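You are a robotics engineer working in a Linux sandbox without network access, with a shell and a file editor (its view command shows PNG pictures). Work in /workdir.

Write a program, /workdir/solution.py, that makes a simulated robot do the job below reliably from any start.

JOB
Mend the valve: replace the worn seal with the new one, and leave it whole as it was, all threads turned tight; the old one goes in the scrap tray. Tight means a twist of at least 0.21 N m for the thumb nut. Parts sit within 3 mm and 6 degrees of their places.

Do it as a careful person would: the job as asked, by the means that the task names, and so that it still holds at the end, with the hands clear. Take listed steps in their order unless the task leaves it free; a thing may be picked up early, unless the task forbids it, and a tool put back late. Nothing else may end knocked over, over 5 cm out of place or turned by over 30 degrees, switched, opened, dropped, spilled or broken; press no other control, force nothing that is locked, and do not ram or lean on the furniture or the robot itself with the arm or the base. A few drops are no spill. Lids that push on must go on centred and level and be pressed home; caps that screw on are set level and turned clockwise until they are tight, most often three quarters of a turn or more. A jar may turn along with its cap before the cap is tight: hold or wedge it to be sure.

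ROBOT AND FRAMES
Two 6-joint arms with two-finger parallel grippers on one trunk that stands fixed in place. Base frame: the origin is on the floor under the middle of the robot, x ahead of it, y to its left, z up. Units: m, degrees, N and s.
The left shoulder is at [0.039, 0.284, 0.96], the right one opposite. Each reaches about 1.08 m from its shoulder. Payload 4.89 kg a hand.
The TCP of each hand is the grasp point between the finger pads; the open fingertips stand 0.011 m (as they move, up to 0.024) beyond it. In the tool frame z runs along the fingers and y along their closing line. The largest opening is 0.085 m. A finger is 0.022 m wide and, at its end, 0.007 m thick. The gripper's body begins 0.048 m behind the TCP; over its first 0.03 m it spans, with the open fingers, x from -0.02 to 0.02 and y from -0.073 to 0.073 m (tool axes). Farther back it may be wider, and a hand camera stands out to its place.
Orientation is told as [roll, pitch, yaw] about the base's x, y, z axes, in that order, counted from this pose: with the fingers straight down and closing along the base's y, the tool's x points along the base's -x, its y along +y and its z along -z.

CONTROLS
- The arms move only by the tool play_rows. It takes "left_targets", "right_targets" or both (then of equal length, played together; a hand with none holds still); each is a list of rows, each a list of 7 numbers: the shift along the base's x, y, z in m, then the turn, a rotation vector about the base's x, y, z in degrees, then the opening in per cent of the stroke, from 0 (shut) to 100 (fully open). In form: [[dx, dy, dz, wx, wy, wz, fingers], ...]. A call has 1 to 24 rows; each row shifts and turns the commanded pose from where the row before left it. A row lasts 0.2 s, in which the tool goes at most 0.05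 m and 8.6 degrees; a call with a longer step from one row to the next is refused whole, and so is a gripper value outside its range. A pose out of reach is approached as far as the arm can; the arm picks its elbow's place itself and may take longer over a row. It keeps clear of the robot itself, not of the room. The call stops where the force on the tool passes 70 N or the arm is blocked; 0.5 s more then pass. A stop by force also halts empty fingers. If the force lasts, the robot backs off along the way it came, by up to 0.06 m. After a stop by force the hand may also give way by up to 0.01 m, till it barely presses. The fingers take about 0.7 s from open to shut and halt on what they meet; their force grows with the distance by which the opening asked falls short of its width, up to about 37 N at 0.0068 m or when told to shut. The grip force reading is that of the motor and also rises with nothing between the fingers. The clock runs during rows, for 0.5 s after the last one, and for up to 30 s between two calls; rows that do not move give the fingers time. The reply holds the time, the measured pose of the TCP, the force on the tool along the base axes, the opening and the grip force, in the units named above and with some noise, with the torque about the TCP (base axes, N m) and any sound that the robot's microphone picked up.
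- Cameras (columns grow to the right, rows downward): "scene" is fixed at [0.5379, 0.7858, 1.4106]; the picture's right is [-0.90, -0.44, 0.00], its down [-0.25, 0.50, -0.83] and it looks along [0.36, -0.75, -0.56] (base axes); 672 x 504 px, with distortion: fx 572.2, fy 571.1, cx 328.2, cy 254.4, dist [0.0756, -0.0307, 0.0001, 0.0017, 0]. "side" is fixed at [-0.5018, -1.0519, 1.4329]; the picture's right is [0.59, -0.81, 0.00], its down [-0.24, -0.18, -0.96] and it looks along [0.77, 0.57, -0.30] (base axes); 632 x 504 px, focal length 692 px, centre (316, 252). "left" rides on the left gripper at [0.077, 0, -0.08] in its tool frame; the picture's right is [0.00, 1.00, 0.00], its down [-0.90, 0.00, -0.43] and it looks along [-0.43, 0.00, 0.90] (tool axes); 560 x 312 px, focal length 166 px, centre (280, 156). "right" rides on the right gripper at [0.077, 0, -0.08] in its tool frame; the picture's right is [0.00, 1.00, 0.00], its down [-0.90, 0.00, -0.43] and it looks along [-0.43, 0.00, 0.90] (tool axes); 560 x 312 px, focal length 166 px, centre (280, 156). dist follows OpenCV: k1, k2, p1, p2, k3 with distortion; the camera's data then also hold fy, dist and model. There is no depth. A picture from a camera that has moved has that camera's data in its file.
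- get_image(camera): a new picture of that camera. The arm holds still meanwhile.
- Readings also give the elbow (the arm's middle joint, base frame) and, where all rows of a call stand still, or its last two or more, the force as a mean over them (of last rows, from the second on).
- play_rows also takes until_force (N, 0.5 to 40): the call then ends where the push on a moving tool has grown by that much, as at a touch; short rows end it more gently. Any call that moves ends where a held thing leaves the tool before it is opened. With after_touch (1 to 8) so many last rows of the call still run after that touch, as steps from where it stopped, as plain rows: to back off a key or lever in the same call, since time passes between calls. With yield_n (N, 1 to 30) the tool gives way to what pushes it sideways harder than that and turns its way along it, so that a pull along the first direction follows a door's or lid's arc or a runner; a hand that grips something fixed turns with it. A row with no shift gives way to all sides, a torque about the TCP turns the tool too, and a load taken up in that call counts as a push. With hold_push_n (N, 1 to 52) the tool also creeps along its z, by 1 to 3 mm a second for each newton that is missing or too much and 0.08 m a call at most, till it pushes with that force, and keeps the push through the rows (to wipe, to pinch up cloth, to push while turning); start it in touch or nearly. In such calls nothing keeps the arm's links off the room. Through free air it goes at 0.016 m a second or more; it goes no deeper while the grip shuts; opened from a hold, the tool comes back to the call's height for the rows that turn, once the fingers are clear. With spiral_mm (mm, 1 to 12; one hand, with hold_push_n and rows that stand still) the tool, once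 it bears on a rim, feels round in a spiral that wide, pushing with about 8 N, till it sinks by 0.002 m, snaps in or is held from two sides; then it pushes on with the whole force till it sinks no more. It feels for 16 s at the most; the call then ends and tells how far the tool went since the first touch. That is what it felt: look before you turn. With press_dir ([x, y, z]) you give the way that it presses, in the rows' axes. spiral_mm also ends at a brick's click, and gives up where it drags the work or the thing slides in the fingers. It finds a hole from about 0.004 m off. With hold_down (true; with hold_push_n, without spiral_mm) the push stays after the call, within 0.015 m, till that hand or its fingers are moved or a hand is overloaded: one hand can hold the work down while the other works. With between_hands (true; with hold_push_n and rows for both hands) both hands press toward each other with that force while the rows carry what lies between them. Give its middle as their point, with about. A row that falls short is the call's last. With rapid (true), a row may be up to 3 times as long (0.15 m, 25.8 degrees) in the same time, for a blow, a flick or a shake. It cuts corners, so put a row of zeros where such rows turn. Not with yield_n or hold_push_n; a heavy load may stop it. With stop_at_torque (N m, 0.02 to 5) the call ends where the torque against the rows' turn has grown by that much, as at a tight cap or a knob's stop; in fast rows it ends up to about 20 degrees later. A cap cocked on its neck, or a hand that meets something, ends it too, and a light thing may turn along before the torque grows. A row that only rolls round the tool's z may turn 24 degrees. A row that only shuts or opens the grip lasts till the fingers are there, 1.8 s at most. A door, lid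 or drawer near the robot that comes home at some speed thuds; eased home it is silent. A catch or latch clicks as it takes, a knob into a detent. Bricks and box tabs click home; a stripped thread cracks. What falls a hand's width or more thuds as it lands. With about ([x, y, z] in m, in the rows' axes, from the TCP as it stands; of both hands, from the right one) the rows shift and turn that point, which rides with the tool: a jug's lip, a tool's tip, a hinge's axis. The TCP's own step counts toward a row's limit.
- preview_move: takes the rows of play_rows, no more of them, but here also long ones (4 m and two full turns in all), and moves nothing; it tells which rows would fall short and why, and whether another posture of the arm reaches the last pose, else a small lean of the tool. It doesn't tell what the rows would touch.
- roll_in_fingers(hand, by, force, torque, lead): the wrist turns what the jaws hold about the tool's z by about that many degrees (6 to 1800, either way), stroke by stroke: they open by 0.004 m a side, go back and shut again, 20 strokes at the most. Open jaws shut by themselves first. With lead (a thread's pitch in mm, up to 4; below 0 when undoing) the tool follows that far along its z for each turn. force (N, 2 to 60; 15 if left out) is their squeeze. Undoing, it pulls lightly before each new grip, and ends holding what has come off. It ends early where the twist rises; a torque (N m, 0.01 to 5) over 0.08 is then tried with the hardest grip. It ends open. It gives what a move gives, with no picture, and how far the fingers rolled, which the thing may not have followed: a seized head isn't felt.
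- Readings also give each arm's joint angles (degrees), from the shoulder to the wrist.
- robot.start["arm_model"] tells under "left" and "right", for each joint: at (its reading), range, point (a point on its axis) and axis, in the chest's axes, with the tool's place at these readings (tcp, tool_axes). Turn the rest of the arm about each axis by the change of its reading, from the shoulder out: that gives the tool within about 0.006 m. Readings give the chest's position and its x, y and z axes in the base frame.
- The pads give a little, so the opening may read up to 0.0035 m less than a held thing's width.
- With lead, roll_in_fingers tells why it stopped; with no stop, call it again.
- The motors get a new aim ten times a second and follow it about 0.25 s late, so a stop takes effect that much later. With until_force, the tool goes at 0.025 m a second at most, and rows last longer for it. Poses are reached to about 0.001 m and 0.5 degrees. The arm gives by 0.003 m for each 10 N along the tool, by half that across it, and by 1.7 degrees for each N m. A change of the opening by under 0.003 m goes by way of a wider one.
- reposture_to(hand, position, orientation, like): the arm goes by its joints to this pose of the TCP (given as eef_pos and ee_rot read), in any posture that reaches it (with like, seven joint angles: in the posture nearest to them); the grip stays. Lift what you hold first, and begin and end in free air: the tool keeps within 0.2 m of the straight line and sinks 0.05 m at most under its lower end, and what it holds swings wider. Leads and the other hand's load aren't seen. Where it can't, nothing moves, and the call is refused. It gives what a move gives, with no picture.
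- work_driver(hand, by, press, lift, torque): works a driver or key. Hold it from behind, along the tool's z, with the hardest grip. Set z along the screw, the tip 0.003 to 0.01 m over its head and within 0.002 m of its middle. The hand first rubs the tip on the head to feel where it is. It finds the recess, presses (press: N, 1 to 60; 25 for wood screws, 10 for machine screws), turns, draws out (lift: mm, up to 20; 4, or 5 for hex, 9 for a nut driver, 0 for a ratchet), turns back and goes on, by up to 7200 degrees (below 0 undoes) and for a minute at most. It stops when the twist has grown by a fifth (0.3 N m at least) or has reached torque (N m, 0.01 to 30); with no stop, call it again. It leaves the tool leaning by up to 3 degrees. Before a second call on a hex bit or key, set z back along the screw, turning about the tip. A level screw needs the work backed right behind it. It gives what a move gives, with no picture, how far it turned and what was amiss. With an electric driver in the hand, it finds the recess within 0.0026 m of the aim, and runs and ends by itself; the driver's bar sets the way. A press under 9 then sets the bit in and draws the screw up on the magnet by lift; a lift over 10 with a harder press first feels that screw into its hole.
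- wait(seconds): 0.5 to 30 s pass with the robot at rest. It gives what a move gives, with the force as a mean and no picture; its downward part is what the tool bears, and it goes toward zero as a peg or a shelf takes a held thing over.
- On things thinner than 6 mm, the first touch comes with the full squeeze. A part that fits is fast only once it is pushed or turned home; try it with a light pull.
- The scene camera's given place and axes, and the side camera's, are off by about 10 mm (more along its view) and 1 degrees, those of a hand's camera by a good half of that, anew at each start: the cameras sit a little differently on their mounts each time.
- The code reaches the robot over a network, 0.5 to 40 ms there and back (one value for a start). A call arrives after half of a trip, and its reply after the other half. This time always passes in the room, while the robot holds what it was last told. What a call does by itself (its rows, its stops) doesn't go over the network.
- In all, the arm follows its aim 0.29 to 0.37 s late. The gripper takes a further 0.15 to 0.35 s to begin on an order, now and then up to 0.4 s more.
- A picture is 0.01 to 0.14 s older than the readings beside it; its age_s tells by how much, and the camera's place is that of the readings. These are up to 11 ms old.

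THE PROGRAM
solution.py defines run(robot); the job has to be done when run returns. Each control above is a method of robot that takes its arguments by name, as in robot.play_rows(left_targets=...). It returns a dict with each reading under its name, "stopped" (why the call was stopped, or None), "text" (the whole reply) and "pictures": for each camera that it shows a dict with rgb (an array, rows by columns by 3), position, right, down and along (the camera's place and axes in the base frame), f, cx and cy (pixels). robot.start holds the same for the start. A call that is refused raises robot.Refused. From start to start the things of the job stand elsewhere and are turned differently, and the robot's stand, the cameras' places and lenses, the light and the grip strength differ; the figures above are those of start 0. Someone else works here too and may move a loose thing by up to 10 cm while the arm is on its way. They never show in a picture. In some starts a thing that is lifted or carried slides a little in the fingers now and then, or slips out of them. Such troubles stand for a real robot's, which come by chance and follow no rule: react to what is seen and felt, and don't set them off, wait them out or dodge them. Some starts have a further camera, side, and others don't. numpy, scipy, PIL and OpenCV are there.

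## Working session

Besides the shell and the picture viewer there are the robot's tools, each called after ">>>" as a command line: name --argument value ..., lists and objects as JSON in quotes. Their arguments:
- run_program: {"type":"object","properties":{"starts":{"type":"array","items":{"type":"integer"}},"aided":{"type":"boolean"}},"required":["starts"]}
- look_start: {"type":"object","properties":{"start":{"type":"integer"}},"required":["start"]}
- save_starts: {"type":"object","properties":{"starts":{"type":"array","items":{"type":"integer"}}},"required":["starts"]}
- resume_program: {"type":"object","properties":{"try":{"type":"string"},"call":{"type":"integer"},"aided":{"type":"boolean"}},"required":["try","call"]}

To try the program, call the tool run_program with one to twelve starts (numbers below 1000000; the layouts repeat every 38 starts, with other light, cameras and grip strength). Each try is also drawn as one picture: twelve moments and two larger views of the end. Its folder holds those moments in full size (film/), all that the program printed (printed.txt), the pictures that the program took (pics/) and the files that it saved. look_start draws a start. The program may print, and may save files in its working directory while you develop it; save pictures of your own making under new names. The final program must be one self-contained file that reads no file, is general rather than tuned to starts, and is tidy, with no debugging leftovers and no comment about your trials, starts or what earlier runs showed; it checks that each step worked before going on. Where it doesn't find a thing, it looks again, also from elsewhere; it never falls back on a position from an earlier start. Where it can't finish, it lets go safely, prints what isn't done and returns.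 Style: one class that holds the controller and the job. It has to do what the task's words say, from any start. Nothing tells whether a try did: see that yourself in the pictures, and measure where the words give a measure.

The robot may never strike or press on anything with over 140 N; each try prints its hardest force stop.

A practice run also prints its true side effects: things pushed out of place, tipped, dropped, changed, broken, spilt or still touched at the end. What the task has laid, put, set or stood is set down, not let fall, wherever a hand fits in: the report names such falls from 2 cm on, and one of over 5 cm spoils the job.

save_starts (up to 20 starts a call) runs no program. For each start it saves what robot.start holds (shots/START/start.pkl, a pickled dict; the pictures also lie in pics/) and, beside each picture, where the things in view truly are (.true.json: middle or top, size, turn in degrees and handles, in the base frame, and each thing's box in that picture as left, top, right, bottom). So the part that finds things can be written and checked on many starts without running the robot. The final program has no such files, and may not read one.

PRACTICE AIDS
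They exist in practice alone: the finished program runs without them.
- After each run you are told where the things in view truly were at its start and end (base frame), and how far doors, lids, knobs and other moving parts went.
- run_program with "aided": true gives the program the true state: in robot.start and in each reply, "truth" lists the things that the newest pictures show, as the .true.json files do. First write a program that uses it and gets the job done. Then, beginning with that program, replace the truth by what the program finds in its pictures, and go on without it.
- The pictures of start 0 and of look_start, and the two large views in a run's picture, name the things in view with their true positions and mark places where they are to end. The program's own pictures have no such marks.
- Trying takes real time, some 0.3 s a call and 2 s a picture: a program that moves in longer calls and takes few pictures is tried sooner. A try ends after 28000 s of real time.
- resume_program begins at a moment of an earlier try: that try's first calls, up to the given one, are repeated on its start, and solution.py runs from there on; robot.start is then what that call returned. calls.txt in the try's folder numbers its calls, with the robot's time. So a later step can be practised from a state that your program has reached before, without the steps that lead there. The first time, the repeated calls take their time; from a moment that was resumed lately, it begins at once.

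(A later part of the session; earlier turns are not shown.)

```bash
cd /workdir; sed -n 330,700p dev/control.py; cat dev/hooks.py; cat build.sh
```

```text
        sin, cos = np.sin(np.radians(tilt)), np.cos(np.radians(tilt))
        return pose(-0.021 * sin, 0, item['tips'] + fingertip(item['width']) * cos + 0.011 * sin, pitch=-tilt)

    def approach(self, item, goal):
        """Come to just over an item, following it if it has been moved; returns the hand's pose for gripping it."""
        self.gape(item['gape'])
        for _ in range(TRIES):
            place = item['place']
            tilt = next((tilt for tilt in (0, 15, 25) if all(
                self.reaches(raised(frame @ self.grasp(item, tilt), 0.1)) for frame in (place, goal))), 35)
            hover = raised(place @ self.grasp(item, tilt), HOVER)
            self.travel(hover)
            if distance(self.find(item), place) < 0.012 and distance(self.hand(), hover) < 0.01:
                return item['place'] @ self.grasp(item, tilt)
        raise RuntimeError(f"the {item['name']} does not stay in its place")

    def close_on(self, item):
        self.grip(0)
        if abs(self.opening() - item['width']) > 0.004:
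            self.grip(item['gape'])
            raise RuntimeError(f"the fingers did not close on the {item['name']}")

    def descend(self, item, grasp):
        """Bring the open fingers down round an item."""
        self.move(raised(grasp, 0.028), step=0.02)
        if self.feel(grasp, 6, step=0.005) and distance(self.hand(), grasp) > 0.003:
            raise RuntimeError(f"something is in the way of the {item['name']}")

    def pick(self, item, goal):
        grasp = self.approach(item, goal)
        self.descend(item, grasp)
        in_valve = distance(item['place'], self.home(item)) < 0.02
        if in_valve and item['part'] is NUT:
            self.unscrew(item)
            return
        self.settle(grasp)
        if not in_valve:
            seen = self.recognise(self.look(), item['part'], [item['place']])
            if seen is None or distance(seen, item['place']) > 0.005:
                raise RuntimeError(f"the {item['name']} is no longer between the fingers")
        self.close_on(item)
        item['held'] = np.linalg.inv(grasp) @ item['place']
        if self.feel(raised(grasp, item['entry'] + 0.005 if in_valve else 0.01), 20, step=0.005):
            raise RuntimeError(f"the {item['name']} did not come away with the hand")

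    def carry(self, item, goal, height):
        """Bring the item to a height over its goal, and see how it sits in the fingers."""
        self.travel(raised(goal, height) @ np.linalg.inv(item['held']), 0.075 - item['held'][2, 3])
        self.measure_hold(item)

    def release(self, item):
        item['place'], item['held'] = self.hand() @ item['held'], None
        self.grip(item['gape'])
        self.lift_clear()

    def lift_clear(self):
        self.play([[0, 0, rise, 0, 0, 0] for rise in (0.005, 0.01, 0.015, 0.02, 0.025)])

    def set_down(self, item, goal):
        """Lower the item until it stands on the table or in the tray, and let go."""
        self.carry(item, goal, 0.04)
        target = goal @ np.linalg.inv(item['held'])
        self.move(raised(target, 0.012), step=0.01)
        touched = self.feel(raised(target, -0.008), 3)
        if not touched or self.hand()[2, 3] > target[2, 3] + 0.006:
            raise RuntimeError(f"the {item['name']} does not come to stand")
        self.release(item)

    def insert(self, item, goal):
        """Lower the item into its place in the valve, feeling for the way in where it catches."""
        entry = item['entry'] + (self.home(item) - goal)[2, 3]
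        for _ in range(3):
            self.carry(item, goal, entry + 0.014)
            target = goal @ np.linalg.inv(item['held'])
            aside = np.zeros(2)
            if item['part'] is COVER:       # it has to get onto the rotor's shaft first, wherever that stands
                aside = (self.items['rotor']['place'] - goal)[:2, 3]
            self.settle(pose(*aside, entry + 0.003) @ target)
            for height in np.append(np.arange(entry - 0.002, 0, -0.005), -0.004):
                if self.feel(pose(*aside * (height > 0.028), height) @ target, 4, step=0.002):
                    break
            for _ in range(3):
                short = (self.hand() - target)[2, 3]
                if short < 0.002:
                    self.release(item)
                    return
                self.play([np.zeros(6)] * 3, hold_push_n=6, spiral_mm=3)
                if short - (self.hand() - target)[2, 3] < 0.001:
                    break
            self.feel(raised(self.hand(), entry + 0.005 - (self.hand() - target)[2, 3]), 20, step=0.005)
        raise RuntimeError(f"the {item['name']} does not go into its place")

    def recover(self):
        """After a step has failed: set down what the hand still holds, open it and lift it clear."""
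        for item in self.items.values():
            if item['held'] is not None:
                if self.opening() > 0.004:
                    target = self.parking(item) @ np.linalg.inv(item['held'])
                    self.travel(raised(target, 0.04), 0.085 - item['held'][2, 3])
                    self.feel(raised(target, -0.015), 3)
                self.release(item)
        if self.side in self.valve and self.local(self.hand())[2, 3] < 0.11:
            self.move(raised(self.hand(), 0.11 - self.local(self.hand())[2, 3]), step=0.015)

    def bring(self, item, goal, tolerance, put):
        """Move an item to its goal, again if need be, until it is seen there."""
        self.use(item['side'])
        if distance(item['place'], goal) > tolerance or distance(self.find(item), goal) > tolerance:
            self.pick(item, goal)
            put(item, goal)
            if distance(self.find(item), goal) > tolerance:
                raise RuntimeError(f"the {item['name']} is not where it was put")

    # ------------------------------------------------------------ thumb nuts

    def wrist(self):
        """How far the hand is turned from the middle of its range."""
        return wrap(yaw_of(self.hand()) - self.bearing(self.hand()))

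    def wind_up(self, item, rise, way):
        """Turn the open hand back for a new stroke in the given direction, and grip the nut."""
        self.gape(item['gape'])
        turn = -way * SWING / 2 - self.wrist()
        count = int(abs(turn) / 22) + 1
        self.play([[0, 0, 0, 0, 0, turn / count]] * count)
        self.settle(level(raised(self.home(item), rise), yaw_of(self.hand())) @ self.grasp(item))
        self.close_on(item)

    def turn_nut(self, angle, count, **options):
        """Turn the gripped nut in equal rows, following its thread; anticlockwise counts as positive."""
        return self.play([[0, 0, PITCH * angle / count / 360, 0, 0, angle / count]] * count, **options)

    def unscrew(self, item):
        """Undo a nut stroke by stroke until it comes off at a light pull."""
        rise = np.clip((item['place'] - self.home(item))[2, 3], 0, THREAD)
        for _ in range(16):
            self.wind_up(item, min(rise, THREAD), 1)
            self.turn_nut(SWING, 14)
            rise += PITCH * SWING / 360
            if rise > THREAD - 0.001:
                before = self.hand()
                if not self.feel(raised(before, 0.004), 4, step=0.001) and not self.feel(raised(before, 0.02), 6):
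                    item['held'] = np.linalg.inv(self.grasp(item))
                    return
                self.move(before)
        self.grip(item['gape'])
        raise RuntimeError(f"the {item['name']} does not come off")

    def tighten(self, item, rise):
        """Turn the gripped nut on in small steps until it is tight, slips or runs free; returns the twist reached."""
        twists, reached = [], 0
        while reached < TIGHT and len(twists) < (30 if reached > 0.1 else 8):
            if self.wrist() + SWING / 2 < (0 if twists else 50):
                self.wind_up(item, rise, -1)
            self.turn_nut(-4, 1)
            twists.append(self.torque())
            reached = max(reached, sum(twists[-3:]) / 3)
        return reached

    def screw_down(self, item):
        """Run a nut down its stud, stroke by stroke, and tighten it; returns the twist reached."""
        rise = np.clip((item['place'] - self.home(item))[2, 3], 0, THREAD)
        self.descend(item, raised(self.home(item), rise) @ self.grasp(item))
        self.wind_up(item, rise, -1)
        seated, reached = rise < 0.0005, 0
        for _ in range(20):
            if seated:
                reached = self.tighten(item, rise)
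                if reached > TIGHT_ENOUGH:
                    break
            if self.wrist() + SWING / 2 < 20:
                self.wind_up(item, rise, -1)
            if rise > THREAD - 0.002:
                self.play([[0, 0, -0.0006, 0, 0, 0]])       # a light push starts the thread
            before = self.wrist()
            room = before + SWING / 2
            stopped = self.turn_nut(-room, int(room / (20 if rise > 0.0015 else 12)) + 1, stop_at_torque=0.12)
            seated = bool(stopped) or self.torque() > 0.12
            rise = max(rise - PITCH * (before - self.wrist()) / 360, 0)
        self.turn_nut(1, 1)
        self.grip(item['gape'])
        self.lift_clear()
        return reached

    # ------------------------------------------------------------ steps

    def take_off(self, name):
        item = self.items[name]
        self.bring(item, self.parking(item), 0.02, self.set_down)

    def scrap(self):
        item = self.items['worn seal']
        self.use(item['side'])
        self.find_tray()
        goal = level(self.tray, yaw_of(self.valve[self.side])) @ pose(-0.005, 0, TRAY_FLOOR)
        self.bring(item, goal, 0.02, self.set_down)
        self.find_tray()
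        if np.abs(np.linalg.inv(self.tray) @ item['place'] - pose(z=TRAY_FLOOR))[:3, 3].max() > 0.022:
            raise RuntimeError('the worn seal is not in the tray')

    def put_in(self, name):
        item = self.items[name]
        self.bring(item, self.home(item), 0.0025, self.insert)

    def fasten(self, name):
        item = self.items[name]
        self.use(item['side'])
        home = self.home(item)
        if distance(item['place'], home) > 0.01 or distance(self.find(item), home) > 0.01:
            self.bring(item, raised(home, THREAD), 0.003, self.insert)
        reached = self.screw_down(item)
        item['place'] = home
        if distance(self.find(item), home) > 0.002:
            self.take_off(name)
            raise RuntimeError(f'the {name} did not run down onto the cover')
        if reached < TIGHT_ENOUGH:
            raise RuntimeError(f'the {name} does not get tight')

    def prepare(self, side):
        self.use(side)
        self.calibrate()

    def attempt(self, step, *arguments):
        """Do a step, and do it anew when it fails; tells whether it is done."""
        for _ in range(TRIES):
            try:
                step(*arguments)
                return True
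            except (RuntimeError, self.robot.Refused) as trouble:
                print(f'Trouble: {trouble}.')
            try:
                self.recover()
            except (RuntimeError, self.robot.Refused) as trouble:
                print(f'Trouble: {trouble}.')
        return False

    def work(self):
        nuts = ('right nut', 'left nut')
        steps = [('find the valve', self.find_valve)]
        steps += [(f'calibrate the {side} camera', self.prepare, side) for side in ('right', 'left')]
        steps += [('find the scrap tray and the new seal', self.survey)]
        steps += [(f'take off the {name}', self.take_off, name) for name in ('handle', *nuts, 'cover', 'rotor')]
        steps += [('put the worn seal in the scrap tray', self.scrap)]
        steps += [(f'put in the {name}', self.put_in, name) for name in ('new seal', 'rotor', 'cover')]
        steps += [(f'screw down the {name}', self.fasten, name) for name in nuts]
        steps += [('put on the handle', self.put_in, 'handle')]
        while steps and self.attempt(*steps[0][1:]):
            steps.pop(0)
        self.attempt(self.withdraw)
        print('Not done: ' + '; '.join(step[0] for step in steps) + '.' if steps else 'The valve is mended.')


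def run(robot):
    ValveMender(robot).work()


# ================= development hooks =================
import pickle, time as _time, traceback
np.set_printoptions(precision=1, suppress=True, linewidth=220)
_LOG = open('log.txt', 'w')
_S = dict(n=0, truth=None, m=None, depth=0)
def _six(T): return np.r_[T[:3, 3] * 1000, Rotation.from_matrix(T[:3, :3]).as_rotvec(degrees=True)]
def _log(*a):
    m = _S['m']
    print('%7.1f' % (m.reading['time'] if m else 0), ' ' * _S['depth'], *a, file=_LOG, flush=True)
_print = print
def print(*a, **k):
    _print(*a, **k)
    if 'file' not in k: _log('PRINT', *a)
_NAMES = {'handle': 'valve handle', 'left nut': 'thumb nut', 'right nut': 'thumb nut', 'cover': 'valve cover', 'rotor': 'valve rotor', 'worn seal': 'worn seal', 'new seal': 'new seal'}
def _truth(item, place):
    c = [t for t in _S['truth'] or [] if t['name'] == _NAMES[item['name']]]
    if not c: return ''
    t = min(c, key=lambda t: np.linalg.norm(np.array(t['centre']) - place[:3, 3]))
    P = pose(*t['centre'][:2], t['foot_top_z'][0], t['yaw'] + 90)
    if item['name'] == 'handle': P = pose(*t['centre'], t['yaw'] + 90, -t['tilt']) @ pose(.0285, 0, -.013)
    return 'truth %s yaw %.0f tilt %s err %s' % (P[:3, 3] * 1000, t['yaw'] + 90, t['tilt'], (place - P)[:3, 3] * 1000)
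def _wrap(name, after=None):
    f = getattr(ValveMender, name)
    def g(self, *a, **k):
        _S['m'] = self
        tag = name + ' ' + ' '.join(x['name'] if isinstance(x, dict) and 'name' in x else x if isinstance(x, str) else '' for x in a)
        if after is None: _log('>', tag)
        _S['depth'] += 1
        try:
            r = f(self, *a, **k)
        finally:
            _S['depth'] -= 1
        if after is not None:
            out = after(self, r, *a, **k)
            if out: _log(tag, out)
        return r
    setattr(ValveMender, name, g)
def _state(m):
    r, h = m.reading, m.side
    L = m.local(m.hand()) if h in m.valve else m.hand()
    return '%s %s F%s T%s op %.1f/%.0f' % (h[0], _six(L), r[h + '_force'], r[h + '_torque'], r[h + '_opening'] * 1000, r[h + '_grasp_force'])
def _played(m, r, steps, **k):
    extra = [x[:110] for x in m.reading['text'].split('\n') if not x.startswith(('left_', 'right_', 'chest', 'time', 'stopped')) and 'joints allow' not in x]
    return '%d %s %s %s %s' % (len(steps), k or '', _state(m), 'STOP ' + r[:150] if r else '', extra or '')
def _look(self):
    r = self.robot.get_image(camera=self.side); _S['truth'] = r.get('truth'); picture = r['pictures'][self.side]
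    a = (picture, self.hand() @ self.mount[self.side], self.hand(), self.opening())
    _S['n'] += 1
    pickle.dump((dict(picture, rgb=cv2.imencode('.png', picture['rgb'])[1]), *a[1:], _S['truth'], self.valve.get(self.side)), open('v%03d.pkl' % _S['n'], 'wb'))
    _log('LOOK', _S['n'])
    return make_view(*a)
ValveMender.look = _look
_fit, _share = fit, colour_share
def fit(*a, **k):
    r = _fit(*a, **k); _S['fits'] = _S.get('fits', []) + [round(float(r[2]), 2)]; return r
def colour_share(*a):
    r = _share(*a); _S['fits'][-1] = (_S['fits'][-1], round(float(r), 2)); return r
def _fits():
    f = _S.pop('fits', []); return str(f if len(f) < 12 else sorted(f, key=lambda x: -(x[0] if isinstance(x, tuple) else x))[:5] + [len(f)])
for _n in ('take_off', 'scrap', 'put_in', 'fasten', 'survey', 'pick', 'set_down', 'insert', 'recover', 'unscrew', 'screw_down', 'release'): _wrap(_n)
_wrap('play', _played)
_wrap('tighten', lambda m, r, *a: 'reached %.2f' % r)
_wrap('reaches', lambda m, r, t: '' if r else 'NO %s' % _six(t))
_wrap('valve_in', lambda m, r, *a: '%s %s' % (None if r is None else _six(r), _fits()))
_wrap('calibrate', lambda m, r: '%s mount %s %s' % (_six(m.valve[m.side]), _six(m.mount[m.side]), _fits()))
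_wrap('recognise', lambda m, r, *a: '%s %s' % (None if r is None else _six(m.local(r)), _fits()))
_wrap('spot', lambda m, r, item, v: 'none' if r is None else '%s %s %s' % (_six(m.local(r)), _truth(item, r), _fits()))
_wrap('measure_hold', lambda m, r, item: 'held %s %s %s' % (_six(item['held']), _fits(), _truth(item, m.hand() @ item['held'])))
def run(robot):
    try:
        m = ValveMender(robot); _S['m'] = m; m.work(); print('time', m.reading['time'], 'pictures', _S['n'])
    except Exception:
        print(traceback.format_exc())
#!/bin/bash
cd /workdir
if [ "$1" = final ]; then cat dev/vision.py dev/control.py > solution.py; else cat dev/vision.py dev/control.py dev/hooks.py > solution.py; fi
python -m py_compile solution.py && wc -l solution.py
```

```bash
cd /workdir; cat dev/lg.sh dev/pv.py dev/holds.py dev/vt.py; ls runs dev; nproc
```

```text
#!/bin/bash
# lg.sh run t0 t1
awk -v a=$2 -v b=$3 '$1>=a && $1<=b' /workdir/runs/$1*/log.txt | sed -E "s/  +/ /g; s/stopped in row ([0-9]+) \((right|left) hand\)/row \1/; s/'until_force'/uf/; s/the force on the tool changed by as much as asked.*/FORCE/; s/\[ /[/g; s/, /,/g" | cut -c1-${4:-200}
import sys,pickle
sys.path.insert(0,'/workdir/dev')
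exec(open('/workdir/dev/vt.py').read())
def load(run,n):
    p,cam,hand,op,truth,valve=pickle.load(open(f'/workdir/runs/{run}/v{n:03d}.pkl','rb'))
    p=dict(p,rgb=cv2.imdecode(p['rgb'],1))
    v=make_view(p,cam,hand,op); v.update(rgb=p['rgb'],truth=truth,valve=valve,opening=op)
    return v
def show(items,cols=2,sc=1.6,g=.75,out='/workdir/v1.png'):
    ims=[]
    for run,n in items:
        im=cv2.resize(((load(run,n)['rgb']/255.)**g*255).astype('uint8'),None,fx=sc,fy=sc,interpolation=cv2.INTER_CUBIC)
        cv2.putText(im,f'{run} {n}',(4,14),0,0.5,(0,255,0),1); ims.append(im)
    sheet(ims,cols,(ims[0].shape[1],ims[0].shape[0]),out)
if __name__=='__main__':
    run=sys.argv[1]; show([(run,int(n)) for n in sys.argv[2:]])
import sys,re,glob; __name__='x'
exec(open('/workdir/dev/pv.py').read())
NAMES={'handle': 'valve handle', 'left nut': 'thumb nut', 'right nut': 'thumb nut', 'cover': 'valve cover', 'rotor': 'valve rotor', 'worn seal': 'worn seal', 'new seal': 'new seal'}
def events(pattern,kind):
    for run in sorted(glob.glob('/workdir/runs/'+pattern)):
        n=0
        for l in open(run+'/log.txt'):
            m=re.search(r'LOOK (\d+)',l)
            if m: n=int(m.group(1))
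            m=re.search(kind+r' (handle|left nut|right nut|cover|rotor|worn seal|new seal) +(.*)',l)
            if m and '>' not in l: yield run.split('/')[-1],n,m.group(1),m.group(2)
if sys.argv[1:]==['h']:
    for run,n,name,rest in events('01[45]_*','measure_hold'):
        m=re.search(r'held \[(.*?)\].*tilt (\S+) err \[(.*?)\]',rest)
        if not m: continue
        h=np.array(m.group(1).split(),float); e=np.array(m.group(3).split(),float)
        print(run[4:],n,name.ljust(9),'est',h[[0,1,2,4,5]],'true',(h[:3]-e).round(1),'tilt',m.group(2))
import sys,pickle,json,glob,time
sys.path.insert(0,'/workdir/dev')
exec(open('/workdir/dev/vision.py').read())
np.set_printoptions(precision=2,suppress=True,linewidth=200)
CAM=np.eye(4)
def hand_from_cam(p):
    v=dict(camera=camera_of(p))
    M=np.eye(4); M[:3,:3]=Rotation.from_matrix(np.column_stack([[0,1,0],[.9025,0,.4306],[.4306,0,-.9025]])).as_matrix(); M[:3,3]=[-.077,0,.0802]
    return v['camera']@np.linalg.inv(M)
def lv(f,opening=None,mount=None):
    r=pickle.load(open(f,'rb')); p=list(r['pictures'].values())[0]
    if opening is None: opening=r['reading'][6] if 'reading' in r else 0.085
    v=make_view(p,camera_of(p),hand_from_cam(p),opening); v['rgb']=p['rgb']; v['truth']=r.get('truth')
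    if mount is not None: v['camera']=v['camera']@mount
    return v
def draw(v,part,place,sc=3,pad=25,gripper=False):
    idx,tg,n,st=match_edges(v,part,place,v['camera'],1.5)
    px=project(v,apply(place,part['edges'][idx,:3]))
    im=cv2.resize(((v['rgb']/255.)**.75*255).astype('uint8'),None,fx=sc,fy=sc,interpolation=cv2.INTER_CUBIC)
    for a,b,s in zip(px,tg,st):
        good=s>.6 and np.linalg.norm(a-b)<.8
        cv2.circle(im,tuple(np.round(((a+.5)*sc-.5)*4).astype(int).tolist()),4,(0,255,0) if good else (255,0,0),-1,cv2.LINE_AA,2)
    if pad is None or not len(px): return im
    lo=np.maximum(px.min(0)-pad,0).astype(int)*sc; hi=(px.max(0)+pad).astype(int)*sc
    return im[lo[1]:hi[1],lo[0]:hi[0]]
def sheet(ims,cols,size,out='/workdir/v1.png'):
    rows=(len(ims)+cols-1)//cols; M=np.zeros((rows*size[1],cols*size[0],3),'uint8')
    for k,i in enumerate(ims):
        s=min(size[0]/i.shape[1],size[1]/i.shape[0]); i=cv2.resize(i,(int(i.shape[1]*s),int(i.shape[0]*s)),interpolation=cv2.INTER_AREA if s<1 else cv2.INTER_CUBIC)
        M[k//cols*size[1]:k//cols*size[1]+i.shape[0],k%cols*size[0]:k%cols*size[0]+i.shape[1]]=i
    cv2.imwrite(out,M[:,:,::-1])
def six(T): return np.r_[T[:3,3]*1000,Rotation.from_matrix(T[:3,:3]).as_rotvec(degrees=True)]
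def truthV(s):
    c=[t for t in json.load(open(f'/workdir/shots/{s%38}/pics/000_right.true.json'))['things'] if t['name']=='valve cover'][0]['centre']
    return pose(c[0],c[1],.84)
dev:
base.py
cal0.npy
cal0.py
control.py
e1.py
e2.py
e3.py
e4.py
e5.py
e6.py
e7.py
e8.py
e9.py
holds.py
hooks.py
lg.sh
mont.py
mounts.pkl
ortho.py
pv.py
t1.py
t10.py
t11.py
t12.py
t13.py
t2.py
t3.py
t4.py
t5.py
t6.py
t7.py
t8.py
t9.py
tab.py
vision.py
vt.py

runs:
003_start0
004_start0
005_start0
006_start0
007_start0
008_start0
009_start0
010_start0
011_start0
012_start0
013_start0
013_start1
013_start11
013_start15
013_start16
013_start2
013_start25
013_start32
014_start0
015_start1
015_start11
015_start2
015_start3
015_start32
015_start4
015_start5
015_start6
2
```

```bash
cd /workdir; cp -r dev dev_bak3; python dev/pv.py 015_start1 59 62 66 30; grep -h -o -E "[^']*(short|reach)[^']*" runs/015_start{3,6}/log.txt | grep -v reaches | sed -E 's/[0-9.]+/N/g' | cut -c1-150 | sort | uniq -c | sort -rn | head; grep -h STOP runs/015_*/log.txt | sed -E 's/.*STOP //; s/[0-9.]+/N/g' | cut -c1-130 | sort | uniq -c | sort -rn | head
```

```text
     24 right hand out of reach, approached as far as the arm can: row N (row N: joint N at its end (N is at the shoul
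      2 left hand out of reach, approached as far as the arm can: row N (row N: joint N at its end (N is at the shou
      1 left hand out of reach, approached as far as the arm can: row N (row N: joint N at its end (N is at the should
     91 stopped in row N (right hand): the force on the tool changed by as much as was asked; the commanded pose now lies on the row's lin
     10 stopped in row N (right hand): the torque grew by the amount asked; the commanded pose is now the measured one 
      9 stopped in row N (right hand): it sank and bears again, or is held from two sides; the commanded pose is now the measured one ['th
      6 stopped in row N (left hand): the force on the tool changed by as much as was asked; the commanded pose now lies on the row's line
      3 stopped in row N (right hand): the force on the tool passed its limit at N N (the readings are from after the stop); the commanded
      2 stopped in row N (right hand): the held thing left the tool; the commanded pose is now the measured one 
      2 stopped in row N (left hand): it sank and bears again, or is held from two sides; the commanded pose is now the measured one ['the
```

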